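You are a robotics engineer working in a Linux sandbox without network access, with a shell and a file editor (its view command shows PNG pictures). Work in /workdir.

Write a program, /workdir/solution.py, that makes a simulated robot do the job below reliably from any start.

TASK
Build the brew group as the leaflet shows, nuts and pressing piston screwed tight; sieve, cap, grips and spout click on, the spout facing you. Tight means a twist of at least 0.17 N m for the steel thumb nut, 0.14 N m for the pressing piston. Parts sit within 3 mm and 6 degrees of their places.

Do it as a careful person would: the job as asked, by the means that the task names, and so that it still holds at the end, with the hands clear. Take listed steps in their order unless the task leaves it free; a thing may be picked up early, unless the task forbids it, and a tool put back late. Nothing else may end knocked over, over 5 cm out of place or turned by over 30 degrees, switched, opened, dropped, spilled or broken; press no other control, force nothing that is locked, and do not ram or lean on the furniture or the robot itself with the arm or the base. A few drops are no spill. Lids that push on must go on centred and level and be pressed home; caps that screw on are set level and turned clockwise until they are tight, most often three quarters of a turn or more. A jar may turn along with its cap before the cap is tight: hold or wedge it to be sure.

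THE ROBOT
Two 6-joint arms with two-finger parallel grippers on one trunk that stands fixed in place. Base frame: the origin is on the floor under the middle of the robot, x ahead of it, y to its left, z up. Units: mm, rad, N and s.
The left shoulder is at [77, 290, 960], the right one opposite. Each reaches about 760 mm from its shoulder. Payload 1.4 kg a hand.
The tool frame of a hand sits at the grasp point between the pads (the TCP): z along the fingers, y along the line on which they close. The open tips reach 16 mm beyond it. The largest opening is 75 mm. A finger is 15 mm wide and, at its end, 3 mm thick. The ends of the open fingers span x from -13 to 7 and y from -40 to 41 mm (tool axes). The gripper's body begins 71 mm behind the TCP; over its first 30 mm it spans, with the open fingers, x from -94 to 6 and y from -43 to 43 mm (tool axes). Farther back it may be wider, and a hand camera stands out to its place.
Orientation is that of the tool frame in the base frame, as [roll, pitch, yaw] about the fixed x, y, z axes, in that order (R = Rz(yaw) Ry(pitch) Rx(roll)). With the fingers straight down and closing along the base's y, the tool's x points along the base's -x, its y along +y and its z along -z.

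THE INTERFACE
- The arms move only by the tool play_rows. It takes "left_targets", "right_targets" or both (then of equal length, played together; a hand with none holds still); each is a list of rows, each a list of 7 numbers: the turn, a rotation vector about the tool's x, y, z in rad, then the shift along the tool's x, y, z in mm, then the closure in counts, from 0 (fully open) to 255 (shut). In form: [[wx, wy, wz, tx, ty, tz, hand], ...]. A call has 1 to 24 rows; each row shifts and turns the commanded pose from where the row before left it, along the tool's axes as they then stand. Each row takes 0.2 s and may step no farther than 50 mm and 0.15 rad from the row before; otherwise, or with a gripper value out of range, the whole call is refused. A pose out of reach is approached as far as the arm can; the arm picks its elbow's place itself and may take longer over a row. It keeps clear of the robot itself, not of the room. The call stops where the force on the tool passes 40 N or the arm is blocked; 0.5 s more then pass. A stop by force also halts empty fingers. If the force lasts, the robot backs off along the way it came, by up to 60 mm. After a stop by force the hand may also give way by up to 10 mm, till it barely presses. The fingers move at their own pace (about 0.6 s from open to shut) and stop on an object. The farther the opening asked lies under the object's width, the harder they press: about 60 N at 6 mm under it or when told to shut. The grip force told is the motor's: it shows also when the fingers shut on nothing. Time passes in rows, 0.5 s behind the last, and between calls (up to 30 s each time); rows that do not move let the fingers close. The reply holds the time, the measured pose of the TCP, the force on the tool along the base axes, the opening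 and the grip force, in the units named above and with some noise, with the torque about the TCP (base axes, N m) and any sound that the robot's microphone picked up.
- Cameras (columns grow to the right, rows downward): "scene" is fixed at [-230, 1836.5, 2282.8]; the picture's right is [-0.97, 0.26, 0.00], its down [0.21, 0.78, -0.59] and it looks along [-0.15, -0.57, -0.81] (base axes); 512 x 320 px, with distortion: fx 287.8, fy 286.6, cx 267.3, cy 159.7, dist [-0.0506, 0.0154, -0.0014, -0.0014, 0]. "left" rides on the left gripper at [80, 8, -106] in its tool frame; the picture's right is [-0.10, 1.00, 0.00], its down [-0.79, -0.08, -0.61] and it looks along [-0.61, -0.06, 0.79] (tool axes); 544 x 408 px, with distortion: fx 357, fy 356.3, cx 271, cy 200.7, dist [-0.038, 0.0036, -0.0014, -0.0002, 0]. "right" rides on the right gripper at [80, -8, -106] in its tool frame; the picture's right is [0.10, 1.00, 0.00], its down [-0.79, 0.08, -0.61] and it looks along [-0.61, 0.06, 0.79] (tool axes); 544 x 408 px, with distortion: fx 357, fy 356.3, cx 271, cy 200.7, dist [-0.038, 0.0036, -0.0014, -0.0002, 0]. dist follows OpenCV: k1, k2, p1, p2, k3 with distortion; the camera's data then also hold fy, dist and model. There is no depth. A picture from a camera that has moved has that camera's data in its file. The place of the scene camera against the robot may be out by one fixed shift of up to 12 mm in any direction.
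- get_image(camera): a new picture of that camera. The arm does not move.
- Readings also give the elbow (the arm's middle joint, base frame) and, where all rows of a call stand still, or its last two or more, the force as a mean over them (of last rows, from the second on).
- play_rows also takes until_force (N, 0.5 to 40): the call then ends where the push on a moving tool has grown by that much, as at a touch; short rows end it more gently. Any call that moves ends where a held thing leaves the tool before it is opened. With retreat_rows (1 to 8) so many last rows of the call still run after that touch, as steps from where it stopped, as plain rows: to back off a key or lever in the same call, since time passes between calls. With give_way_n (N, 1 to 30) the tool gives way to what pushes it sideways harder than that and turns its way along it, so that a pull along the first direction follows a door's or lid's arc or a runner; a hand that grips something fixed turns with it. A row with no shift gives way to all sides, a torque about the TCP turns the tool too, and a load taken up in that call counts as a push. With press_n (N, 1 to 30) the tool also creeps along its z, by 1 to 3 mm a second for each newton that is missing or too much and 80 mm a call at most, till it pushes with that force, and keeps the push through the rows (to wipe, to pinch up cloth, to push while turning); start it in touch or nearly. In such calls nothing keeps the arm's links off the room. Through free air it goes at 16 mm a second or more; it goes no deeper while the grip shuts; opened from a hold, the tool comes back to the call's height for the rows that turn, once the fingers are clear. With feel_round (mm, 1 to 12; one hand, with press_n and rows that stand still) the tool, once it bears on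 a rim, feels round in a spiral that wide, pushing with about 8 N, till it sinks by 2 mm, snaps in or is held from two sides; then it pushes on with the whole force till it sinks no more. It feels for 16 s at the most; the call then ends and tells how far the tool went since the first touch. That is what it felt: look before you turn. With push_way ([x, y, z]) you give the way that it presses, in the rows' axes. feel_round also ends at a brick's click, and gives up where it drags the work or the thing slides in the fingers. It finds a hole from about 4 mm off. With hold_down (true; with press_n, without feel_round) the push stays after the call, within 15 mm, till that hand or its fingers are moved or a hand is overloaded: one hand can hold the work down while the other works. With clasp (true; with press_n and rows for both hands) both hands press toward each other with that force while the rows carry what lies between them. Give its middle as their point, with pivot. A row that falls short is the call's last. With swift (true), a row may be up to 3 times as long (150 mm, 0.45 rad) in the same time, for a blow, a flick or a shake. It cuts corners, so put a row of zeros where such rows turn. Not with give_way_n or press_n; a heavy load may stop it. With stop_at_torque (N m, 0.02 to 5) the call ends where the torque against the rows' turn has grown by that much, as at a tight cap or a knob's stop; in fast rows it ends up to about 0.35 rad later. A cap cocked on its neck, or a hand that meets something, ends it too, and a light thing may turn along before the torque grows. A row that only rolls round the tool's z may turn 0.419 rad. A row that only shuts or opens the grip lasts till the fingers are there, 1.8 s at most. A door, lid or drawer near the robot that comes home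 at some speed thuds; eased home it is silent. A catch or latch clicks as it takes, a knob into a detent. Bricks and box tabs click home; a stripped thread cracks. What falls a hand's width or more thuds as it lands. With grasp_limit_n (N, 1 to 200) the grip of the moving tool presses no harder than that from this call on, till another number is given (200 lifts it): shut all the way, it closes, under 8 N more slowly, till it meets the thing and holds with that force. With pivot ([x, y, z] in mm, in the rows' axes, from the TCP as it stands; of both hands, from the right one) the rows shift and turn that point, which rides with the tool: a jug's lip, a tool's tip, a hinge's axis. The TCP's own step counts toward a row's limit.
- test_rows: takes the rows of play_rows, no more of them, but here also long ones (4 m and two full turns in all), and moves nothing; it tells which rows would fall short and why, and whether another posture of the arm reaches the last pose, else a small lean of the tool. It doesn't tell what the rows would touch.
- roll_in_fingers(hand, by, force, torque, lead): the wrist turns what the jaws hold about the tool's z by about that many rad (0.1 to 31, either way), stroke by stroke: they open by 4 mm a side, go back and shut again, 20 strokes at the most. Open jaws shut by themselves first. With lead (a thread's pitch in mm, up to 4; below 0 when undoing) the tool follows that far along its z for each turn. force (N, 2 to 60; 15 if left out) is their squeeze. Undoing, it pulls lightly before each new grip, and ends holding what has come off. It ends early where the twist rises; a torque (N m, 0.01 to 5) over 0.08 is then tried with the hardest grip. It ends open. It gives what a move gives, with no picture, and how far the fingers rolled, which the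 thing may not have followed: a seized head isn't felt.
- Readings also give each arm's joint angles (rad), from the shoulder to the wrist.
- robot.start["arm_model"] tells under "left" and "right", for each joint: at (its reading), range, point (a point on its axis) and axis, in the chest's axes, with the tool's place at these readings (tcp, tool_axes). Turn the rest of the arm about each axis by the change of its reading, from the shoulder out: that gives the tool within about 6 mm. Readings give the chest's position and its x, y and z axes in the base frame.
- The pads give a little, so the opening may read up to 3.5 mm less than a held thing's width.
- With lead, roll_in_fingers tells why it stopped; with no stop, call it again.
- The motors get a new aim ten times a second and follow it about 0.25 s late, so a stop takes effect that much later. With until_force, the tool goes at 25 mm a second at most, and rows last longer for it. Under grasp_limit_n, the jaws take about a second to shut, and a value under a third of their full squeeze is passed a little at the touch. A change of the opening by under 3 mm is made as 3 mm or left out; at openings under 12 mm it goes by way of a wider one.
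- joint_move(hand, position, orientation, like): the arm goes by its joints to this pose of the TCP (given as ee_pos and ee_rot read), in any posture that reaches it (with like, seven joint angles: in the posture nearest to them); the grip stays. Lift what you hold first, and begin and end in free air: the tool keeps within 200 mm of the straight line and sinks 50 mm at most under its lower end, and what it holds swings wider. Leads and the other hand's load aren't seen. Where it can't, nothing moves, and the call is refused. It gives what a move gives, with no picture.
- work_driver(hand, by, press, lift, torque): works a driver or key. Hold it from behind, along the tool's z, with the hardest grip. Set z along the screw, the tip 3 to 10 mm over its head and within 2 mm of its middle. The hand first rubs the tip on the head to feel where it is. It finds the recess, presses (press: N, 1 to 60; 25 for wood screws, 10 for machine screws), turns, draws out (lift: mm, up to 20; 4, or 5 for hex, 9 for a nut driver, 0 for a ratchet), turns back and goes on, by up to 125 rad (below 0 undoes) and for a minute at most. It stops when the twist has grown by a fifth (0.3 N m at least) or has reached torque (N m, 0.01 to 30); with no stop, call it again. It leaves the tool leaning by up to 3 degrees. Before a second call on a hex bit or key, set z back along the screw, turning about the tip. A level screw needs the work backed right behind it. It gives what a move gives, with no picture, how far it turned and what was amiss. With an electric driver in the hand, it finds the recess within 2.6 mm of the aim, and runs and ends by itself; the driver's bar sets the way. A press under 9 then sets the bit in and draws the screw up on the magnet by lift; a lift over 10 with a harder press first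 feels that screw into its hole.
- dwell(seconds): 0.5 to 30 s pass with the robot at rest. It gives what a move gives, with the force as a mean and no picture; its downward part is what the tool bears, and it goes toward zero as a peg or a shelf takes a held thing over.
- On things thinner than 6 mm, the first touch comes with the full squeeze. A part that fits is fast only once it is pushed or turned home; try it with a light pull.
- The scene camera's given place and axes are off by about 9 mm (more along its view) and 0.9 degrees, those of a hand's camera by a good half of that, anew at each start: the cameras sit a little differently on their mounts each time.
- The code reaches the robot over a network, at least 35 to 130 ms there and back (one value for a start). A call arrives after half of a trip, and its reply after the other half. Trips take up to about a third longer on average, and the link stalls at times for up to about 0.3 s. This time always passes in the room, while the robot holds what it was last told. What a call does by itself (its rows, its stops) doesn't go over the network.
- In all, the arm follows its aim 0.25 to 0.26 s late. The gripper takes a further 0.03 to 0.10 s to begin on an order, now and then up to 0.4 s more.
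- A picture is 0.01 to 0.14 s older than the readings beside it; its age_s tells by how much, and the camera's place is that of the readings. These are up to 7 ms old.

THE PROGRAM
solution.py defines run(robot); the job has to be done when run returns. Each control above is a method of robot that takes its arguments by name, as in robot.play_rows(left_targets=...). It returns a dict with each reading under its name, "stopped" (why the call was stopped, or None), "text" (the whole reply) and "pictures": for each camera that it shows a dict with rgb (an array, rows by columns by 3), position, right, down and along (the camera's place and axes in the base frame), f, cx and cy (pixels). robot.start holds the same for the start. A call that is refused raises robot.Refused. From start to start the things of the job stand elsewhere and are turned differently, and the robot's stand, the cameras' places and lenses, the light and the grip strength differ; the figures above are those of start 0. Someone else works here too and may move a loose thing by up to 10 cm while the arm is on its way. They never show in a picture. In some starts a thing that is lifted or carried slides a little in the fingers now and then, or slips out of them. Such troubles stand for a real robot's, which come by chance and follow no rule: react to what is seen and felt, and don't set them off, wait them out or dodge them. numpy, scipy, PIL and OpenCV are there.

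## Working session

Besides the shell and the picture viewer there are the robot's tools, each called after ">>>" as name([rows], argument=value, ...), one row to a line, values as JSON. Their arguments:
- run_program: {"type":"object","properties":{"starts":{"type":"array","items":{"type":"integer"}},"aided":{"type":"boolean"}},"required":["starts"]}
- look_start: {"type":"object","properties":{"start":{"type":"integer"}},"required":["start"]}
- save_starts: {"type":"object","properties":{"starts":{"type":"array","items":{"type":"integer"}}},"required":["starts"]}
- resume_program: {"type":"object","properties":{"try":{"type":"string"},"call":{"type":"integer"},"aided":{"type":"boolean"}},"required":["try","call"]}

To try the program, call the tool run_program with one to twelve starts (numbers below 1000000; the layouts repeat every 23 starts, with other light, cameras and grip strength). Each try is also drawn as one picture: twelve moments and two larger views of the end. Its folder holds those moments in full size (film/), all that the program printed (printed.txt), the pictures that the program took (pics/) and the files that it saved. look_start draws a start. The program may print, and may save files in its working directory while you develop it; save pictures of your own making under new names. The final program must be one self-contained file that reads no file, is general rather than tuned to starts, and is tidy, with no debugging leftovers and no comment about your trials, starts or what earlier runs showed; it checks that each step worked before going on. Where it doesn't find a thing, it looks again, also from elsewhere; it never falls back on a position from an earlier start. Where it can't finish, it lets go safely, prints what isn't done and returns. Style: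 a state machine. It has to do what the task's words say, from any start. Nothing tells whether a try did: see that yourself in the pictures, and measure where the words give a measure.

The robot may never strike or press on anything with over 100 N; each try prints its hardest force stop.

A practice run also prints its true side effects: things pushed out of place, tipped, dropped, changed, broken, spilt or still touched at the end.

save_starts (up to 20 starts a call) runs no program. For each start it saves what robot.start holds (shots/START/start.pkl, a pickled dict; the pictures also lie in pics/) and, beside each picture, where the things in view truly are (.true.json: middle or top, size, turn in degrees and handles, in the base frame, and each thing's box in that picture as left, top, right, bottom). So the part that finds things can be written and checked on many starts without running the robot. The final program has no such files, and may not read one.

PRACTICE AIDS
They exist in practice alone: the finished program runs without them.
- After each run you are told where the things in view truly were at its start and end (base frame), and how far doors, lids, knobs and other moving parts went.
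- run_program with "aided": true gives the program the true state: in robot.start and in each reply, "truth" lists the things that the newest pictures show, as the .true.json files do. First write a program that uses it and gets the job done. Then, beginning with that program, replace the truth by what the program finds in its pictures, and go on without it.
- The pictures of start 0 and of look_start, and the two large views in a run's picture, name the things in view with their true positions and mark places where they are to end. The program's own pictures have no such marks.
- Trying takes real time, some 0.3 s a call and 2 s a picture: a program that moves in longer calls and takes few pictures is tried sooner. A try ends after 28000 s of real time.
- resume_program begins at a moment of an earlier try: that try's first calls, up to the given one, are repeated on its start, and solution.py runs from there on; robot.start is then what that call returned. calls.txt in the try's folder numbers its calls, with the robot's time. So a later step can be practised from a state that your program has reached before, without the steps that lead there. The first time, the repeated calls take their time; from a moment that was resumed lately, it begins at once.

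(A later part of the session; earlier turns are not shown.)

```bash
cd /workdir && cat src/h_eyes.py src/i_find.py
```

```text
# ---------------------------------------------------------------- pictures from the hands, and calibration

MODEL_NOISE = np.diag(sigmas(0.6, 0.15) ** 2)
COLOURS = {  # weights of the terms in colour_terms
    "table": (18.2, -70.8, 44.8, -2.8, 208.7, 70.9, -8.9, -100.2, -35.8, -0.8),
    "wood": (-0.8, 77.6, -77.9, -13.6, -206.0, -29.4, -6.7, -53.7, 13.2, 5.3),
    "light": (5.6, 50.7, 65.5, 8.6, -115.4, -121.6, -32.8, -1.2, -27.9, -3.9),
    "dark": (-0.5, 19.8, -6.3, 7.0, -129.4, -131.5, -22.9, -24.9, 19.2, 1.0),
    "green": (-12.2, -104.6, -133.4, 9.6, 116.2, 147.5, 9.5, -10.4, 25.4, -0.9),
    "orange": (15.3, -50.5, -12.8, -17.8, -10.9, -59.7, 51.6, 44.8, 21.6, 2.4),
    "brown": (-24.7, 135.5, 48.4, 7.4, -23.2, 21.3, -32.2, 3.4, -17.4, 1.2),
    "brass": (11.6, -42.2, -17.4, -6.5, -42.9, 106.2, 21.5, 105.0, -14.2, -2.7),
    "blue": (-3.6, -15.2, 51.5, 6.1, 36.1, -150.5, 6.5, 39.0, 35.7, -0.3),
    "red": (-8.9, -0.4, 37.8, 2.0, 166.7, 146.8, 14.3, -2.0, -19.8, -1.3),
}


def colour_features(picture):
    """Red and blue against green, and brightness, all on a log scale."""
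    return cv2.transform(np.log(picture.smooth + 8), np.array([[1, -1, 0], [0, -1, 1], [0.3, 0.5, 0.2]]))


def colour_terms(picture, tint):
    u, v, light = cv2.split(colour_features(picture) - np.float32([*tint, 0]))
    d = 6 - light
    u, v = u / d, v / d
    return np.stack([np.ones_like(u), u, v, d, u * u, u * v, u * d, v * v, v * d, d * d])


def table_tint(pictures):
    """The colour of the table as one camera renders it: the greenest dense cluster of hues."""
    colours = np.concatenate([colour_features(picture)[::6, ::6].reshape(-1, 3) for picture in pictures])
    hues = colours[colours[:, 2] > 4.6, :2]
    tint = np.median(hues[hues[:, 0] <= np.percentile(hues[:, 0], 25)], 0)
    for _ in range(3):
        tint = np.median(hues[(abs(hues - tint) < [0.025, 0.07]).all(1)], 0)
    return tint


class Shot:
    """A picture with the state of the arm that took it."""

    def __init__(self, picture, arm):
        self.picture, self.arm, self.bent, self.width = picture, arm, arm.bent, arm.width
        self.locate()

    def locate(self):
        """Takes up the arm's latest calibration."""
        self.tool = self.arm.true_pose(self.bent)
        self.camera = self.tool @ self.arm.mount

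    def view(self, shown, tool=None):
        tool = tool or Link(self.tool)
        fingers = [Shown(solid, [tool, Link(T)], 0) for solid, T in self.arm.shapes(self.width)[:3]]
        return View(self.picture, [tool, Link(self.arm.mount)], [*shown, *fingers])

    def screens(self, things, point, radius):
        """Those of the things that may hide some of a ball from the camera."""
        line = np.linspace(point, self.camera[:3, 3], 30)
        return [thing.shown(0) for thing in things
                if np.linalg.norm(line - thing.middle, axis=1).min() < thing.solid.radius + radius]

    def free(self):
        """One where the hand does not cover the picture, else zero."""
        free = np.ones((self.picture.height, self.picture.width), np.uint8)
        for solid, T in self.arm.shapes(self.width)[:3]:
            for piece in solid.pieces:
                if isinstance(piece, Hull):
                    pixels = self.picture.project(apply(inv(self.arm.mount) @ T, piece.corners))
                    cv2.fillConvexPoly(free, cv2.convexHull(pixels.round().astype(np.int32)), 0)
        return cv2.erode(free, np.ones((7, 7)), borderValue=0)

    def palette(self):
        odds = np.tensordot(np.float32(list(COLOURS.values())), colour_terms(self.picture, self.arm.tint), 1)
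        odds = np.exp((odds - odds.max(0)).clip(-20))
        return dict(zip(COLOURS, (odds * (255 / odds.sum(0))).astype(np.uint8) * self.free))

    def colours(self, *names):
        """For each pixel, how likely it has one of these colours."""
        return sum(self.palette[name] for name in names) / np.float32(255)

    def colours_at(self, pixels, names):
        return sum(self.picture.sample(pixels, self.palette[name]) / 255 for name in names)

    def pixels(self, points):
        return self.picture.project(apply(inv(self.camera).astype(np.float32), np.float32(points)))

    def floor_points(self, step):
        """Where the rays of a coarse grid of pixels meet the level of the table."""
        pixels = np.stack(np.meshgrid(*[np.arange(step / 2 - 0.5, size, step) for size in self.free.shape[::-1]]), -1)
        rays, eye = self.picture.rays(pixels) @ self.camera[:3, :3].T, self.camera[:3, 3]
        return (eye + rays * (TABLE - eye[2]) / rays[:, 2:].clip(None, -0.01)).reshape(*pixels.shape[:2], 3)

    def uncovered(self, things):
        """One where neither the hand nor one of the things covers the picture."""
        free = self.free.copy()
        for thing in things:
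            pixels = self.pixels(apply(thing.T, thing.solid.cloud))
            columns, rows = pixels[self.picture.inside(pixels)].round().astype(int).T
            if len(rows):
                dots = np.ones_like(free)
                dots[rows, columns] = 0
                free &= cv2.erode(dots, None, iterations=1 + int(750 / np.linalg.norm(self.camera[:3, 3] - thing.middle)))
        return free

    def at(self, points, image):
        """What an image of this shot holds at points of the room; its rim stands for all that is out of view."""
        return self.picture.sample(self.pixels(points), image)


class ColourPicture:
    """A picture in which the only edges are those from some colours, inside, to others, outside."""

    def __init__(self, shot, inside, outside):
        self.picture, self.masks = shot.picture, np.dstack([shot.colours(*inside), shot.colours(*outside)])

    def __getattr__(self, name):
        return getattr(self.picture, name)

    def nearest_edges(self, pixels, normals, reach):
        steps = np.arange(-reach - 6, reach + 7)
        masks = cv2.blur(self.sample(pixels[:, None] + steps[:, None] * normals[:, None], self.masks), (13, 1))
        worth = masks[:, :-12, 0] * masks[:, 12:, 1]
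        return steps[6 + worth.argmax(1)], (2 * worth.max(1) - 0.7).clip(0, 1)


def fit_mount(arm, shots):
    """Finds where the camera sits on its hand from the outline of the fingers."""
    nominal = nominal_mount(arm.hand)
    outlines = [(shot.picture, *finger_outline(arm.hand, shot.width)) for shot in shots]

    def traced(picture, points, tangents, mount):
        pixels, onward = picture.project(apply(inv(mount), [points, points + 0.05 * tangents]))
        return pixels, unit((onward - pixels)[:, ::-1] * [1, -1])

    span = np.arange(-12, 12.1, 1.5)
    shifts, scores = np.array(list(itertools.product(span, span, 1.6 * span))), 0
    for picture, points, tangents in outlines:
        field = picture.sample(picture.project(apply(inv(nominal), points) - shifts[:, None]), picture.field(3))
        scores = scores + (field * doubled(traced(picture, points, tangents, nominal)[1])).sum((1, 2))
    mount = nominal @ pose(shifts[scores.argmax()])
    for reach in (8, 6, 4, 3, 2, 1.5, 1.5):
        normal = np.diag(sigmas((3, 3, 6), 0.3) ** -2)
        pull = normal @ offset(mount, nominal)
        for outline in outlines:
            pixels, normals = traced(*outline, mount)
            miss, clear = outline[0].nearest_edges(pixels, normals, reach)
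            J = np.array([((traced(*outline, nudge(mount, 1e-4 * e))[0] - pixels) * normals).sum(1) for e in np.eye(6)]) / 1e-4
            weighted = J * outline[0].inside(pixels) * clear ** 2 / (1 + (miss / (0.4 * reach)) ** 2)
            normal, pull = normal + weighted @ J.T, pull + weighted @ miss
        mount = nudge(mount, np.linalg.solve(normal, pull))
    arm.mount = mount


def colour_plan(shots, name):
    """For each cell of the plan, the share of the pictures that show a colour there, and their number."""
    seen = sum(shot.at(PLAN, shot.free) for shot in shots)
    return sum(shot.at(PLAN, shot.colours(name)) for shot in shots) / (seen + 0.3), seen


def rough_boards(shots):
    """Where the two boards lie, to a few centimetres."""
    (wood, _), (table, _) = colour_plan(shots, "wood"), colour_plan(shots, "table")
    score = cv2.blur(wood - 3 * table, (67, 73)) + 3 * cv2.blur(table, (93, 97))
    score[(PLAN[..., 0] < 340) | (PLAN[..., 0] > 620)] = -9
    boards = []
    for kind, low, high in (("parts board", 150, 520), ("fittings board", -420, -40)):
        band = np.where((PLAN[..., 1] > low) & (PLAN[..., 1] < high), score, -9)
        boards.append(Thing(kind, pose(PLAN.reshape(-1, 3)[band.argmax()])))
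    return boards


class Sighting:
    """Where one picture puts the hand against a landmark, and how surely."""

    def __init__(self, shot, landmark, others, reaches, picture=None):
        self.shot, self.landmark = shot, landmark
        tool, item = Link(shot.tool, sigmas(8, 3)), landmark.shown()
        view = shot.view([item] + [thing.shown(0) for thing in others if thing is not landmark], tool)
        view.picture = picture or shot.picture
        fit([view], reaches, 200)
        self.support, self.count = view.support(item)
        self.tool = inv(landmark.T) @ tool.T
        self.weight = np.linalg.inv(np.linalg.cholesky(tool.covariance * reaches[-1] ** 2 + MODEL_NOISE))


def calibrate(arms, sightings):
    """Adjusts the arms' errors and the landmarks' places until they agree with the sightings."""
    landmarks = {sighting.landmark: sighting.landmark.T for sighting in sightings}
    groups = [[sighting for sighting in sightings if sighting.shot.arm is arm] for arm in arms]
    start = np.ravel([(arm.errors - ERROR_MEAN) / ERROR_SPREAD for arm in arms])

    def misses(x):
        for (landmark, T), move in zip(landmarks.items(), x[len(start):].reshape(-1, 3)):
            landmark.T = T @ standing(50 * move[0], 50 * move[1], 0, 0.2 * move[2])
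        found = [x]
        for arm, group, errors in zip(arms, groups, x[:len(start)].reshape(len(arms), -1)):
            arm.calibrate(ERROR_MEAN + errors * ERROR_SPREAD)
            if group:
                twists = offset([s.landmark.T @ s.tool for s in group], arm.true_pose(np.array([s.shot.bent for s in group])))
                found += [s.weight @ twist for s, twist in zip(group, twists)]
        return np.concatenate(found)

    misses(least_squares(misses, np.r_[start, np.zeros(3 * len(landmarks))], loss="soft_l1", f_scale=2, ftol=1e-4).x)


# ---------------------------------------------------------------- finding things

LYING_FLAT, LYING_ANYHOW = sigmas((5, 5, 0.1), (0.1, 0.1, 12)), sigmas((5, 5, 2), (8, 8, 12))
FOUND = 0.42  # the likeness from which a match counts
IN_HOLDER = sigmas((2, 2, 0.1), 1)


def painted(kind, points):
    """Which points of a part bear its telling colour."""
    return points[:, 2] > (31 if kind == "locking pin" else -1)


@functools.cache
def probes(kind, count=48):
    """Points spread evenly over a part's coloured faces."""
    cloud = SOLIDS[kind].cloud[painted(kind, SOLIDS[kind].cloud)]
    chosen, gaps = [], np.linalg.norm(cloud - cloud.mean(0), axis=1) + 1000
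    for _ in range(count):
        chosen.append(cloud[gaps.argmax()])
        gaps = np.minimum(gaps, np.linalg.norm(cloud - chosen[-1], axis=1))
    return np.array(chosen)


def lean_of(kind, T):
    lean = angle_between(T[:3, 2], Z)
    return min(lean, np.pi - lean) if kind in EITHER_WAY_UP else lean


def likeness(kind, shot, view, item):
    """How well a picture bears out a fitted part (0 to 1), and the number of edge points that tell."""
    edges = view.edges(item, 200)
    if len(edges[0]) < 10:
        return 0.0, 0
    _, pixels, normals = view.traced(item, edges)
    miss, clear = shot.picture.nearest_edges(pixels, normals, 2)
    on_edge = np.average(clear * np.exp(-(miss / 1.2) ** 2), weights=np.where(edges[3], 1, 0.4))
    rim = edges[3] & painted(kind, edges[0])
    eye = apply(inv(chained(item.links)), chained(view.camera)[:3, 3])
    beside = edges[0] + 1.5 * edges[2]
    rim[rim] = ~item.solid.hides((2 * beside - eye)[rim], eye)
    inside, outside = shot.colours_at([pixels - 2 * normals, pixels + 2.5 * normals], PAINT[kind])
    return (on_edge + ((inside - outside) * rim).sum() / (rim.sum() + 3)) / 2, len(pixels)


def fit_thing(kind, T, shots, others, spread, reaches=(6, 5, 4, 3, 2, 1.5)):
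    """Fits a part near a pose to some pictures. Gives its likeness and pose."""
    solid = SOLIDS[kind]
    place = Link(pose(apply(T, solid.middle)), spread)
    item = Shown(solid, [place, Link(inv(place.T) @ T)])
    views = [shot.view([item] + shot.screens(others, place.T[:3, 3], solid.radius), Link(shot.tool, sigmas(0.25, 0.02)))
             for shot in shots]
    fit(views, reaches, 160)
    scores, counts = np.transpose([likeness(kind, shot, view, item) for shot, view in zip(shots, views)])
    counts *= [(300 / np.linalg.norm(shot.camera[:3, 3] - place.T[:3, 3])) ** 2 for shot in shots]
    return scores @ counts / (counts.sum() + 10), chained(item.links)


def fit_by_colour(kind, T, shots):
    """Draws a large part from afar onto the outline of its colour."""
    item = Shown(SOLIDS[kind], [Link(pose(T[:3, 3]), LYING_FLAT), Link(pose(R=T[:3, :3]))])
    views = [shot.view([item]) for shot in shots]
    for shot, view in zip(shots, views):
        view.picture = ColourPicture(shot, PAINT[kind], ["table", "wood"])
    fit(views, (30, 30, 20, 20, 12, 12, 7), 160)
    return chained(item.links)


def label_contrast(T, shots):
    """How much print the pictures show where the base, in this pose, has its label."""
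    points = apply(T, list(itertools.product(np.arange(-80, -12.0), (-55, -53, -51, -49), [10.4])))
    contrasts = []
    for shot in shots:
        seen = (shot.at(points, shot.free) > 0) & ~shot.view([Thing("base", T).shown()]).hidden(points)
        if seen.mean() > 0.4:
            grey = shot.at(points[seen], shot.picture.smooth).mean(1)
            contrasts.append(np.ptp(np.percentile(grey, (20, 80))) / grey.mean())
    return np.median(contrasts) if contrasts else 0.1


def refit_base(T, shots, others):
    """Likeness and pose of the base near a pose."""
    starts = [fit_by_colour("base", T, shots), *[T @ turn(Z, yaw * DEG) for yaw in (0, -9, 9)]]
    return max((fit_thing("base", T, shots, others, LYING_FLAT, (12, 9, 7, 5, 3, 2, 1.5)) for T in starts), key=first)


class Search:
    """Looks for things in a set of pictures: by their colours first, then by their edges."""

    def __init__(self, bench, shots, known):
        self.bench, self.shots, self.known = bench, shots, list(known)
        self.free = {shot: shot.uncovered(known) & ~on_plan(bench.foreign, shot.floor_points(4)).repeat(4, 0).repeat(4, 1)
                     for shot in shots}
        self.votes = {}

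    def add(self, thing):
        self.known.append(thing)
        for shot in self.shots:
            self.free[shot] &= shot.uncovered([thing])

    def evidence(self, points, shots):
        """The share of the pictures that show the colour sought at each point."""
        votes = sum(np.float32(shot.at(points, self.votes[shot])) for shot in shots)
        return votes[..., 0] / (votes[..., 1] + 75)

    def best_shots(self, point, radius, most):
        """Near and clear views of a place, from different sides."""
        points = point + 0.5 * radius * np.array(list(itertools.product((-1, 0, 1), (-1, 0, 1), [0])))
        ways = np.array([shot.camera[:3, 3] - point for shot in self.shots])
        worth = np.array([shot.at(points, self.free[shot]).mean() for shot in self.shots]) / np.linalg.norm(ways, axis=1)
        chosen = []
        while len(chosen) < most and worth.max() > 1 / 1500:
            chosen.append(worth.argmax())
            worth *= (0.5 + np.linalg.norm(unit(ways) - unit(ways[chosen[-1]]), axis=1)).clip(0, 1)
            worth[chosen] = 0
        return [self.shots[k] for k in chosen]

    def spots(self, kind, count, near, within):
        """Where the colour of a part is densest."""
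        solid, ground = SOLIDS[kind], self.bench.ground(PLAN)[..., None] - TABLE
        size = np.ptp(solid.extremes, axis=0)
        levels = [self.evidence(PLAN + (ground + z) * Z, self.shots) for z in np.arange(7, np.clip(size[2], 8, 60), 13)]
        density = cv2.GaussianBlur(sum(np.power(levels, 3)), (0, 0), np.sort(size)[1] / 3 / CELL)
        density[self.bench.foreign | ~IN_REACH | (np.linalg.norm(PLAN[..., :2] - near[:2], axis=2) > within)] = 0
        for _ in range(count):
            peak = np.unravel_index(density.argmax(), density.shape)
            if density[peak] > 0.015:
                yield PLAN[peak] + ground[peak] * Z
            density[np.linalg.norm(PLAN - PLAN[peak], axis=2) < solid.radius + 10] = 0

    def best_cover(self, kind, T, reach, yaws, shots):
        """Of the poses round T, the one that covers most of the colour sought."""
        points = apply(T, probes(kind))
        centre, span = points.mean(0), np.linspace(-reach, reach, 5)
        moves = np.array([shift(x, y) @ pose(centre) for x in span for y in span])[:, None]
        moves = (moves @ np.array([turn(Z, yaw * DEG) @ pose(-centre) for yaw in yaws])).reshape(-1, 4, 4)
        cover = (self.evidence(points @ moves[:, :3, :3].transpose(0, 2, 1) + moves[:, None, :3, 3], shots) ** 2).mean(1)
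        return cover.max(), moves[cover.argmax()] @ T

    def guesses(self, kind, spot, shots):
        """The likeliest poses near a spot, over all the ways that a part can lie."""
        radius, found = SOLIDS[kind].radius, []
        around = spot + radius * np.array(list(itertools.product(*[np.linspace(-0.6, 0.6, 9)] * 2, [0])))
        levels = np.arange(self.bench.ground(around).min(), 757, 7.7) if self.bench.uneven(around) else spot[2:]
        for rest in rests(kind):
            yaws = np.arange(0, 360 / len(symmetries(kind)) if abs(rest[2, 2]) > 0.99 else 360, 15)
            centred = pose((spot - apply(rest, probes(kind)).mean(0)) * [1, 1, 0]) @ rest
            for sector, level in itertools.product(np.array_split(yaws, -(-len(yaws) // 12)), levels):
                _, T = self.best_cover(kind, shift(z=level) @ centred, 3 + radius / 4, sector, shots)
                cover, T = self.best_cover(kind, T, 1 + radius / 12, (-5, 0, 5), shots)
                found.append((cover * (1 - 0.06 * lean_of(kind, T)), T))
        found.sort(key=first, reverse=True)
        return [T for cover, T in found[:6] if cover > max(0.06, 0.75 * found[0][0])]

    def fitted(self, kind, T, shots):
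        """A guess fitted as it lies flat, or as it leans where there is something to lean on."""
        reaches = (6, 5, 4, 3, 2, 1.5)
        if SOLIDS[kind].radius > 50:
            T, reaches = fit_by_colour(kind, T, shots), (9, 7) + reaches
        score, T = fit_thing(kind, T, shots, self.known, LYING_FLAT, reaches)
        points = apply(T, SOLIDS[kind].cloud)
        if kind != "base" and self.bench.uneven(points):
            leaning = fit_thing(kind, T, shots, self.known, LYING_ANYHOW, (6, 6) + reaches)
            score, T = leaning if leaning[0] > score + 0.03 else (score, T)
        elif abs(points[:, 2].min() - self.bench.ground(points).min()) > 4:
            score -= 0.3
        return score - 0.03 * lean_of(kind, T) * (kind != "locking pin"), T

    def find(self, kind, near=np.zeros(3), within=2000, thorough=False):
        """The likeness and pose of the best match for a part. A thorough search starts many fits round each guess."""
        self.votes = {shot: np.dstack([sum(shot.palette[name] for name in PAINT[kind]) * free, 255 * free])
                      for shot, free in self.free.items()}
        best = 0.0, None
        for T in self.bench.racked(kind):
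            middle = apply(T, SOLIDS[kind].middle)
            shots = self.best_shots(middle, SOLIDS[kind].radius, 4)
            vacant = all(np.linalg.norm(thing.middle - middle) > 15 for thing in self.known)
            if shots and vacant and np.linalg.norm((middle - near)[:2]) < within:
                score, T = fit_thing(kind, T, shots, self.known, IN_HOLDER)
                best = max(best, (score + 0.15, T), key=first)
        for spot in self.spots(kind, 3 if thorough else 7, near, within) if best[0] < 0.55 else ():
            shots = self.best_shots(spot + SOLIDS[kind].radius / 3 * Z, SOLIDS[kind].radius, 4)
            guesses = self.guesses(kind, spot, shots) if shots else []
            if thorough:
                jolts = RANDOM.normal(0, [SOLIDS[kind].radius / 12] * 2 + [0, 7 * DEG], (12, 4))
                guesses = [pose(spot) @ standing(*jolt) @ pose(-spot) @ T for jolt, T in zip(jolts, itertools.cycle(guesses))]
            fits = [self.fitted(kind, T, shots) for T in guesses]
            trace('     ', kind, spot, len(shots), [(round(s, 2), round(lean_of(kind, T) / DEG)) for s, T in fits], level=2)
            best = max([best, *fits], key=first)
            if best[0] > 0.6:
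                break
        return best if thorough or best[0] > FOUND else max(best, self.find(kind, near, within, True), key=first)
```

```bash
cd /workdir && cat src/j_space.py src/k_grasp.py src/l_drag.py
```

```text
# ---------------------------------------------------------------- free space, paths and viewpoints

TRUNK = (box((-140, 152), (-450, 450), (0, 958)), box((-60, 45), (-45, 45), (0, 2000)))
AMPLE = 20.0
HAND_CORNERS = np.r_[PALM.extremes[::4], CAMERA_ARM.pieces[1].corners, [(-94, y, -54) for y in (-45, 45)]]


def hand_pose(p, heading, pitch=0.0, lean=0.0):
    """Fingers down and their backs toward the heading, then pitched toward the heading."""
    return pose(p) @ turn(Z, heading) @ turn(X, lean) @ turn(Y, np.pi - pitch)


def parking(arm):
    return arm.joints_for(hand_pose((290, 440 * SIDE[arm.hand], 990), 0.2 * SIDE[arm.hand]))


class Space:
    """What one arm has to keep clear of."""

    def __init__(self, arm, bench, but=None, balls=(), graze=2.0):
        """Balls cover the other arm. The fingertips may graze the floor by some millimetres: the arm yields."""
        self.arm, self.bench, self.balls, self.graze = arm, bench, list(balls), graze
        clouds = [thing.cloud for thing in bench.things if thing is not but and thing is not arm.held]
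        self.points = np.concatenate([bench.holders, *clouds])
        self.tree = cKDTree(self.points)

    def gap(self, solid, T, points):
        """How far a solid is from the points, up to what is ample."""
        local = apply(inv(T), points)
        local = local[(abs(local - solid.middle) < solid.half + AMPLE).all(1)]
        return solid.distance(local).min() if len(local) else AMPLE

    def height(self, points):
        """How far the lowest of the points is above the table, the boards and the foreign things."""
        floor = on_plan(self.bench.clutter, points)
        if points[:, 2].min() < BOARD_TOP + 2 * AMPLE:
            floor = np.maximum(floor, self.bench.ground(points, 2))
        return (points[:, 2] - floor).min()

    def clearance(self, q, width=None):
        """The room round the arm, its hand and what it holds. The larger parts count as larger than they are."""
        arm, T = self.arm, self.arm.true_pose(q)
        centres, radii = arm.balls(q)
        gaps = [AMPLE, (self.tree.query(centres[5:12], distance_upper_bound=100)[0] - radii[5:12]).min() - 5,
                self.height(centres[5:12] - radii[5:12, None] * (Z - 0.7 * X))]
        gaps += [(piece.distance(centres[7:]) - radii[7:]).min() - 5 for piece in TRUNK]
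        gaps += [(np.linalg.norm(centres[:, None] - c, axis=2) - radii[:, None] - r).min() - 30 for c, r in self.balls]
        if min(gaps) < 0:
            return min(gaps)
        low, high = (centres - radii[:, None])[12:].min(0) - AMPLE, (centres + radii[:, None])[12:].max(0) + AMPLE
        points = self.points[self.points[:, 2] > low[2]]
        points = points[((points > low) & (points < high)).all(1)]
        for (solid, place), margin, graze in zip(arm.shapes(width), (0, 0, 4, 4), (self.graze, self.graze, -4, -4)):
            gaps += [self.gap(solid, T @ place, points) - margin, self.height(apply(T @ place, solid.extremes)) + graze]
        if arm.held:
            cloud = apply(T @ arm.in_hand, arm.held.solid.cloud[::3])
            gaps += [self.tree.query(cloud, distance_upper_bound=AMPLE)[0].min() - 2, self.height(cloud)]
            gaps += [(np.linalg.norm(cloud[::5, None] - c, axis=2) - r).min() for c, r in self.balls]
        return min(gaps)

    def passable(self, a, b, ends, margin):
        """Whether a straight joint path is free. Near the ends of the whole way it may be as tight as they are."""
        path = np.array(stepped(self.arm.hand, [a, b], 12, 0.08))
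        for q in path[np.argsort(np.arange(len(path)) * 0.618 % 1)]:
            here = self.arm.true_pose(q)[:3, 3]
            if self.clearance(q) < min(margin, *[gap - 1.5 + 0.12 * np.linalg.norm(here - end) for end, gap in ends]):
                return False
        return True

    def over(self, q):
        """Postures above a posture, some of them drawn back toward the shoulder."""
        T = self.arm.true_pose(q)
        back = unit((SHOULDERS[self.arm.hand] - T[:3, 3]) * [1, 1, 0])
        moves = [up * Z + inward * back for up, inward in ((35, 0), (80, 0), (40, 60), (140, 0), (110, 70), (190, 60), (190, 150))]
        moves += [-60 * T[:3, 2], (0, 90 * SIDE[self.arm.hand], 12), (60, 170 * SIDE[self.arm.hand], 90)]
        postures = self.arm.rough_joints(np.array([pose(move) @ T for move in moves]))
        postures[:, 3] = postures[:, 3].clip(-1.48, 1.48)
        return [*postures[leeway(postures) > 0.03], q - [0, 0.3, 0, 0, 0, 0]]

    def path(self, goal, patient=True):
        """A free way from where the arm is to a goal, or None. Where the usual postures fail, random ones join them."""
        ends, home = np.array([self.arm.q, goal]), parking(self.arm)
        nodes = [*ends, *self.over(ends[0]), *self.over(goal), *[np.r_[q[0], home[1:]] for q in ends]]
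        for count in (0, 60, 150) if patient else (0,):
            moves = RANDOM.normal(0, 50, (count, 3)) + 40 * Z
            scattered = [self.arm.rough_joints(pose(move) @ self.arm.true_pose(q)) for move in moves for q in ends]
            nodes += [q for q in scattered if leeway(q) > 0.05 and self.clearance(q) > 6][:count // 3]
            if (way := self.shortest(np.array(nodes), 5 if count else 12)) is not None:
                return way
        return None

    def shortest(self, nodes, margin):
        """The shortest free way from the first posture to the second, or None."""
        ends = [(self.arm.true_pose(q)[:3, 3], self.clearance(q)) for q in nodes[:2]]
        lengths = np.linalg.norm((nodes[:, None] - nodes) * [4, 4, 3, 2, 2, 1], axis=2) + 0.2
        ways, done = [(0.0, 0.0, [0])], set()
        while ways:
            _, length, way = heapq.heappop(ways)
            if way[-1] in done or len(way) > 1 and not self.passable(*nodes[way[-2:]], ends, margin):
                continue
            if way[-1] == 1:
                return nodes[way[1:]]
            done.add(way[-1])
            for k in set(range(len(nodes))) - done:
                heapq.heappush(ways, (length + lengths[way[-1], k] + lengths[k, 1] * (k != 1), length + lengths[way[-1], k], way + [k]))
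        return None

    def viewpoint(self, points, distance, cameras=(), elevation=50, screens=()):
        """A posture from which the hand's camera sees the points well, and from another side than other cameras."""
        arm, middle = self.arm, points.mean(0)
        sight = unit([0, -0.14, 1])
        options = np.array(list(itertools.product(range(-165, 180, 15), range(-30, 55, 10), (1, 1.2, 1.5, 1.9))))
        poses = np.array([hand_pose(middle, heading * DEG, pitch * DEG) @ pose(-apply(arm.mount, scale * distance * sight))
                          for heading, pitch, scale in options])
        postures, eyes = arm.rough_joints(poses), (poses @ arm.mount)[:, :3, 3]
        costs = 1.5 * np.log(options[:, 2]) + abs(60 - options[:, 1] - elevation) / 90 + 0.05 * abs(postures[:, 5])
        for camera in cameras:
            costs += 1.5 * (unit(eyes - middle) @ unit(camera[:3, 3] - middle)) ** 4
        best = np.inf, None
        for k in np.argsort(costs):
            if costs[k] < best[0] and leeway(postures[k]) > 0.07 and self.clearance(postures[k], WIDEST) > 14:
                hidden = View(None, [Link(pose(eyes[k]))], screens).hidden(points).mean()
                best = min(best, (costs[k] + 2 * hidden, postures[k]), key=first)
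        return best


# ---------------------------------------------------------------- grasps

HOLDS = {  # where the fingers may close on a part: point, direction, width, how far the tips reach past, and a cost
    "ejector piston": [((0, 0, 41.5), X, 29.5, 3.5, 0), ((0, 0, 31.6), X, 37.6, 6, 0.3)],
    "locking pin": [((0, 0, 53), X, 13.9, 2, 0), ((0, 0, 50), X, 13.9, -0.5, 0.4), ((0, 0, 30.1), Z, 60.2, 3, 2)],
    "piston ring": [((0, 0, 3), X, 39, 4, 0), ((0, 0, 4), X, 39, 2.5, 0.5)],
    "sieve": [((0, 0, 4), X, 37.8, 3.5, 0), ((0, 0, 4), X, 37.8, 2, 0.5)],
    "cylinder": [((0, 0, 41), Y, 52, 7, 0), ((0, 0, 26), Y, 47.1, 6, 0.7)],
    "spring": [((0, 0, 50), X, 13.4, 6, 0), ((0, 0, 42), X, 13.4, 4, 0.5)],
    "side frame": [((0, 0, 94), Y, 51.8, 10, 0.3), ((0, 0, 80), Y, 51.8, 1.5, 1)] + [((0, y, 96), X, 5.8, 4, 0) for y in (-19, 19)],
    "head plate": [((x, 0, 8), Y, 56, 4, abs(x) / 40) for x in (0, -25, 25, -50, 50)]
    + [((x, 0, 7), X, 58, 2, 2) for x in (-47, 47)] + [((x, 0, 12.5), X, 5.4, 1, 2.5) for x in (-TAB_X, TAB_X)],
    "thumb nut": [((0, 0, 10), X, 24.6, 4, 0)],
    "pressing piston": [((0, 0, 52), X, 27.8, 7, 0), ((0, 0, 27.7), X, 46, 6, 1.5)],
    "plunger": [((0, 0, 26), X, 11.8, 4, 0), ((0, 0, 22), X, 11.8, 3, 0.5), ((0, 0, 15), Z, 30, 3, 2)],
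    "cap": [((0, 0, 8), X, 23.9, 5, 0)],
    "spout": [((0, 0, 10), X, 15.8, 6, 0), ((0, -12, 14.1), Y, 39.8, 2.5, 1)],
    "grip": [((0, 0, 7.3), Y, 30, 4, 0), ((0, 0, 7.3), X, 14, 4, 0.3)],
}
Grasp = collections.namedtuple("Grasp", "T width cost")
Move = collections.namedtuple("Move", "cost arm grasp pick opening goal")


@functools.cache
def grasps(kind):
    """The tool poses, in a part's frame, that hold it with nothing but the pads touching."""
    found, tilts = [], np.arange(-180, 180, 6 if kind == "locking pin" else 10) * DEG
    for point, axis, width, depth, cost in HOLDS[kind]:
        down = X if axis[2] else -Z
        for sign, tilt in itertools.product((1, -1) if kind in NOT_ROUND or axis[2] else (1,), tilts):
            T = pose(point, np.c_[np.cross(sign * axis, down), sign * axis, down]) @ turn(Y, tilt) @ shift(0.2 * depth - 1, 0, depth - TIP)
            cloud = apply(inv(T), SOLIDS[kind].cloud)
            margin = np.where(abs(cloud[:, 1]) > width / 2 + 1.2, 1.8, -0.4)
            fingers = min((FINGERS["left", s].distance(cloud - s * width / 2 * Y) - margin).min() for s in (1, -1))
            if fingers > 0 and cloud[cloud[:, 0] < 110, 2].min() > -56:
                found.append(Grasp(T, width, cost))
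    return found


def alike(kind, T):
    """All the poses in which a part lies just as it does at T."""
    if kind not in NOT_ROUND:
        T = T @ turn(Z, np.arctan2(T[2, 1], T[2, 0]) + np.pi / 2)
    poses = T @ symmetries(kind)
    if kind in EITHER_WAY_UP:
        poses = np.concatenate([poses, poses @ shift(z=2 * SOLIDS[kind].middle[2]) @ turn(X, np.pi)])
    return poses


def steady_rests(kind, now):
    """The rests to lay a part down in, none worse than its present one, each in the ways that differ to the fingers."""
    found = []
    for rest in rests(kind):
        rolls = kind not in NOT_ROUND and abs(rest[2, 2]) < 0.99
        steady = sum(falls_back(kind, rest, turn(axis, 7 * DEG) @ rest) for axis in (X, Y, -X, -Y)) >= 3
        if (steady or rolls) and lean_of(kind, rest) < lean_of(kind, now) + 20 * DEG:
            found += list(alike(kind, rest)[::1 if kind in NOT_ROUND else 12 if rolls else 24])
    return found


def strain(arm, tools, ways):
    """How awkward tool poses are for an arm that also has to get away from them along the ways; inf where it cannot."""
    postures = arm.rough_joints(tools)
    spare = np.min([leeway(postures)] + [leeway(arm.rough_joints(pose(way) @ tools)) + 0.03 for way in ways], 0)
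    lowest = (tools[..., 2, :3] @ HAND_CORNERS.T).min(-1) + tools[..., 2, 3]
    cost = (3 * (0.25 - spare).clip(0) + 0.08 * postures[..., 5] ** 2 + 0.3 * postures[..., 4] ** 2
            + 0.6 * np.arccos(-tools[..., 2, 2].clip(-1, 1)) ** 2 + 3 * tools[..., 2, 1] ** 2)
    return np.where((spare > 0.08) & (lowest > TABLE + 4) & (abs(tools[..., 2, 1]) < 0.5), cost, np.inf)


def tightness(space, tool, way, width):
    """The least clearance along a straight way from a tool pose."""
    least = AMPLE
    for share in np.linspace(0, 1, int(np.linalg.norm(way) / 18) + 2):
        least = min(least, space.clearance(space.arm.rough_joints(pose(share * way) @ tool), width))
        if least < 0:
            break
    return least


def cheapest(costs, surcharge, limit=np.inf, most=40):
    """The least cost and its index, where a surcharge that takes time to reckon is added as needed."""
    best = limit, None
    for k in np.argsort(costs)[:most]:
        if costs[k] < best[0] - 0.05:
            best = min(best, (costs[k] + surcharge(k), k), key=first)
    return best if best[1] is not None else (np.inf, None)


class Handling:
    """The ways in which the arms can take one part and bring it to its seat, or to a better place on the bench."""

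    def __init__(self, arms, bench, thing, step, seat, bold=False):
        """Bold picks may be a little askew, and may come down on a board's edge. A part in hand keeps its grasp."""
        self.bench, self.thing, self.kind, self.grasps = bench, thing, thing.kind, grasps(thing.kind)
        if holders := [arm for arm in arms if arm.held is thing]:
            arms, self.grasps = holders, [Grasp(inv(arm.in_hand), arm.width + 1, 0) for arm in holders]
        self.holds = np.array([grasp.T for grasp in self.grasps])[:, None]
        self.spaces = {arm: Space(arm, bench, thing, graze=9 if bold else 0.5) for arm in arms}
        self.pairs = list(itertools.product(arms, range(len(self.grasps))))
        self.way_in = (step.depth + 22 - 12 * seat[2, 2]) * seat[:3, 2]
        askew = [pose(thing.middle) @ turn(Z, yaw * DEG) @ pose(-thing.middle) for yaw in ((0, -12, 12) if bold else (0,))]
        self.picks = np.concatenate([T @ alike(self.kind, thing.T) for T in askew]) @ self.holds
        self.places = seat @ symmetries(self.kind) @ self.holds
        own = np.array([[grasp.cost] for grasp in self.grasps])
        tilt = np.arccos(-self.places[..., 2, 2].clip(-1, 1))
        self.pick_strain = {arm: own if arm.held else strain(arm, self.picks, [LIFT * Z]) + own for arm in arms}
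        self.place_strain = {arm: strain(arm, self.places, [self.way_in]) + step.fuss * tilt ** 2 for arm in arms}
        self.pick, self.place = functools.cache(self.pick), functools.cache(self.place)

    def opening(self, arm, tool, width):
        """A surcharge for a tight spot, and how wide to open the fingers there."""
        best, space = (np.inf, 0), self.spaces[arm]
        if arm.held:
            return 0, width
        if min(space.gap(solid, tool @ T, space.points) for spare in (0, 3) for solid, T in arm.shapes(width + 2 * spare)[:2]) < 0.5:
            return best
        for spare in (10, 6, 3.5):
            opening = min(width + 2 * spare, WIDEST)
            gap = tightness(space, tool, LIFT * Z, opening)
            best = min(best, (0.2 * max(5 - gap, 0) + 0.08 * (10 - spare) if gap > 0.5 else np.inf, opening))
            if gap > 4 or gap < -8:
                break
        return best

    def pick(self, arm, g):
        return cheapest(self.pick_strain[arm][g], lambda k: self.opening(arm, self.picks[g, k], self.grasps[g].width)[0])

    def place(self, arm, g):
        def surcharge(k):
            gap = tightness(self.spaces[arm], self.places[g, k], self.way_in, self.grasps[g].width + 2 * LET_GO)
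            return 0.2 * max(4 - gap, 0) if gap > 0.5 else np.inf
        return cheapest(self.place_strain[arm][g], surcharge)

    def move(self, cost, arm, g, goal):
        tool = self.picks[g, self.pick(arm, g)[1]]
        return Move(cost, arm, self.grasps[g], tool, self.opening(arm, tool, self.grasps[g].width)[1], goal)

    def to_seat(self):
        """The best move straight to the seat, or None. Its goal is counted from the seat."""
        least = np.array([self.pick_strain[arm][g].min() + self.place_strain[arm][g].min() for arm, g in self.pairs])
        cost, k = cheapest(least, lambda k: self.pick(*self.pairs[k])[0] + self.place(*self.pairs[k])[0] - least[k])
        if k is None:
            return None
        arm, g = self.pairs[k]
        return self.move(cost, arm, g, symmetries(self.kind)[self.place(arm, g)[1]])

    def free_spots(self, allowed):
        """Level places with room round them: one handy for each arm, and one between them."""
        bench, radius = self.bench, self.thing.solid.radius
        taken = np.zeros(PLAN.shape[:2], bool)
        taken[cells_of(next(iter(self.spaces.values())).points)] = True
        ground = bench.ground(PLAN)
        level = np.maximum(depth_in(ground > TABLE), depth_in(ground == TABLE))
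        room = np.minimum(depth_in(~taken), bench.room - 10) - radius
        worth = np.where(allowed & (level > radius + 8) & (room > 12), 5 * room.clip(None, 50), -np.inf)
        for anchor in ((430, 290), (430, -270), (400, 0)):
            cell = np.unravel_index((worth - np.linalg.norm(PLAN[..., :2] - anchor, axis=2)).argmax(), worth.shape)
            if np.isfinite(worth[cell]):
                yield np.r_[PLAN[cell][:2], ground[cell]]

    def prospects(self, poses):
        """What it would cost to bring the part to its seat from each of the poses; where it cannot be, how it leans."""
        tools = np.array([alike(self.kind, T) for T in poses])[:, None] @ self.holds
        own = np.array([grasp.cost for grasp in self.grasps])
        costs = [strain(arm, tools, [LIFT * Z]).min(2) + own + [self.place(arm, g)[0] for g in range(len(own))]
                 for arm in self.spaces]
        return np.minimum(np.min(costs, (0, 2)), 12 + 4 * lean_of(self.kind, poses[0]))

    def to_bench(self, allowed=True):
        """The best move to a place on the bench, or None. A part may be let go tilted where it drops into its rest."""
        options, extremes = [], self.thing.solid.extremes
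        for spot, rest in itertools.product(self.free_spots(allowed), steady_rests(self.kind, self.thing.T)):
            poses = np.array([standing(*spot, yaw) @ rest for yaw in np.arange(0, 360, 20) * DEG])
            round_ = self.kind not in NOT_ROUND and abs(rest[2, 2]) > 0.99
            after = np.resize(self.prospects(poses[:1] if round_ else poses), len(poses)) + 0.5 * lean_of(self.kind, rest)
            for arm, g in self.pairs:
                least, axis = self.pick_strain[arm][g].min(), (rest @ self.grasps[g].T)[:3, 1]
                for tilt in (0, -10, 10, -20, 20, -30, 30) if np.isfinite(least) and abs(axis[2]) < 0.5 else ():
                    tipped = turn(unit(axis * [1, 1, 0]), tilt * DEG) @ rest
                    if tilt == 0 or falls_back(self.kind, rest, turn(unit(axis * [1, 1, 0]), 1.4 * tilt * DEG) @ rest):
                        goals = poses @ inv(rest) @ shift(z=-apply(tipped, extremes)[:, 2].min()) @ tipped
                        costs = least + after + strain(arm, goals @ self.grasps[g].T, [LIFT * Z]) + abs(tilt) / 60
                        options += [(costs[k], arm, g, goals[k]) for k in np.argsort(costs)[:4] if np.isfinite(costs[k])]

        def surcharge(k):
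            _, arm, g, goal = options[k]
            extra = self.pick(arm, g)[0] - self.pick_strain[arm][g].min()
            if np.isfinite(extra):
                gap = tightness(self.spaces[arm], goal @ self.grasps[g].T, LIFT * Z, min(self.grasps[g].width + 16, WIDEST))
                extra += 0.2 * max(4 - gap, 0) if gap > 0.5 else np.inf
            return extra

        cost, k = cheapest(np.array([option[0] for option in options]), surcharge, most=600)
        return None if k is None else self.move(cost, *options[k][1:])


# ---------------------------------------------------------------- sliding the base by its rods

FRICTION_ARM = 68.0  # the mean lever of the friction under the base
BASE_RIM = np.array([(x, y, 0) for x in np.linspace(-92, 92, 9) for y in np.linspace(-62, 62, 7) if abs(x) == 92 or abs(y) == 62])


def dragged(T, side, pull):
    """Where the base comes to when one of its rods is pulled a straight way."""
    for _ in range(4):
        turned = side * ROD_X * (pull @ T[:3, 1]) / (ROD_X ** 2 + FRICTION_ARM ** 2)
        T = pose(pull / 4) @ T @ shift(side * ROD_X) @ turn(Z, turned / 4) @ shift(-side * ROD_X)
    return T


def base_error(T, goal, room):
    twist = offset(goal, T)
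    crowding = (16 - on_plan(room, apply(T, BASE_RIM))).clip(0)
    return np.linalg.norm(twist * [1, 1, 0, 0, 0, 130]) + 0.3 * crowding.max() ** 2 + 0.5 * crowding.sum()


def pulls(T, goal, side, room, count=2):
    """A few pulls at one rod that bring the base nearer to its goal, and the poses after each."""
    found = []
    for _ in range(count):
        options = [length * np.array([np.cos(a), np.sin(a), 0]) for length in (42, 28, 17, 9, 4) for a in np.arange(0, 360, 15) * DEG]
        pull = min(options, key=lambda pull: base_error(dragged(T, side, pull), goal, room))
        if not found or base_error(dragged(T, side, pull), goal, room) < base_error(T, goal, room) - 3:
            T = dragged(T, side, pull)
            found.append((pull, T))
    return found


def rod_grasp(arms, bench, base, side, way):
    """The cost, arm and tool pose for holding a rod all along some pulls."""
    start, spaces, moved = base.T, [], np.zeros(3)
    for pull, T in [(0, start)] + way:
        base.T, moved = T, moved + pull
        spaces.append((pose(moved), {arm: Space(arm, bench) for arm in arms}))
    base.T = start
    options = list(itertools.product((62, 72, 84), range(-90, 91, 15), (35, 45, 55)))
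    tools = np.array([hand_pose(apply(start, (side * ROD_X, 0, z)), heading * DEG, pitch * DEG) @ shift(3, 0, -5) for z, heading, pitch in options])
    costs = np.concatenate([strain(arm, tools, [moved, 30 * Z]) + np.array(options)[:, 0] / 30 for arm in arms])

    def surcharge(k):
        arm, tool = arms[k // len(tools)], tools[k % len(tools)]
        gap = min(tightness(space[arm], move @ tool, -LIFT * tool[:3, 2], 36) for move, space in spaces)
        return 0.15 * max(12 - gap, 0) if gap > 3 else np.inf

    cost, k = cheapest(costs, surcharge, most=120)
    return None if k is None else (cost, arms[k // len(tools)], tools[k % len(tools)])
```

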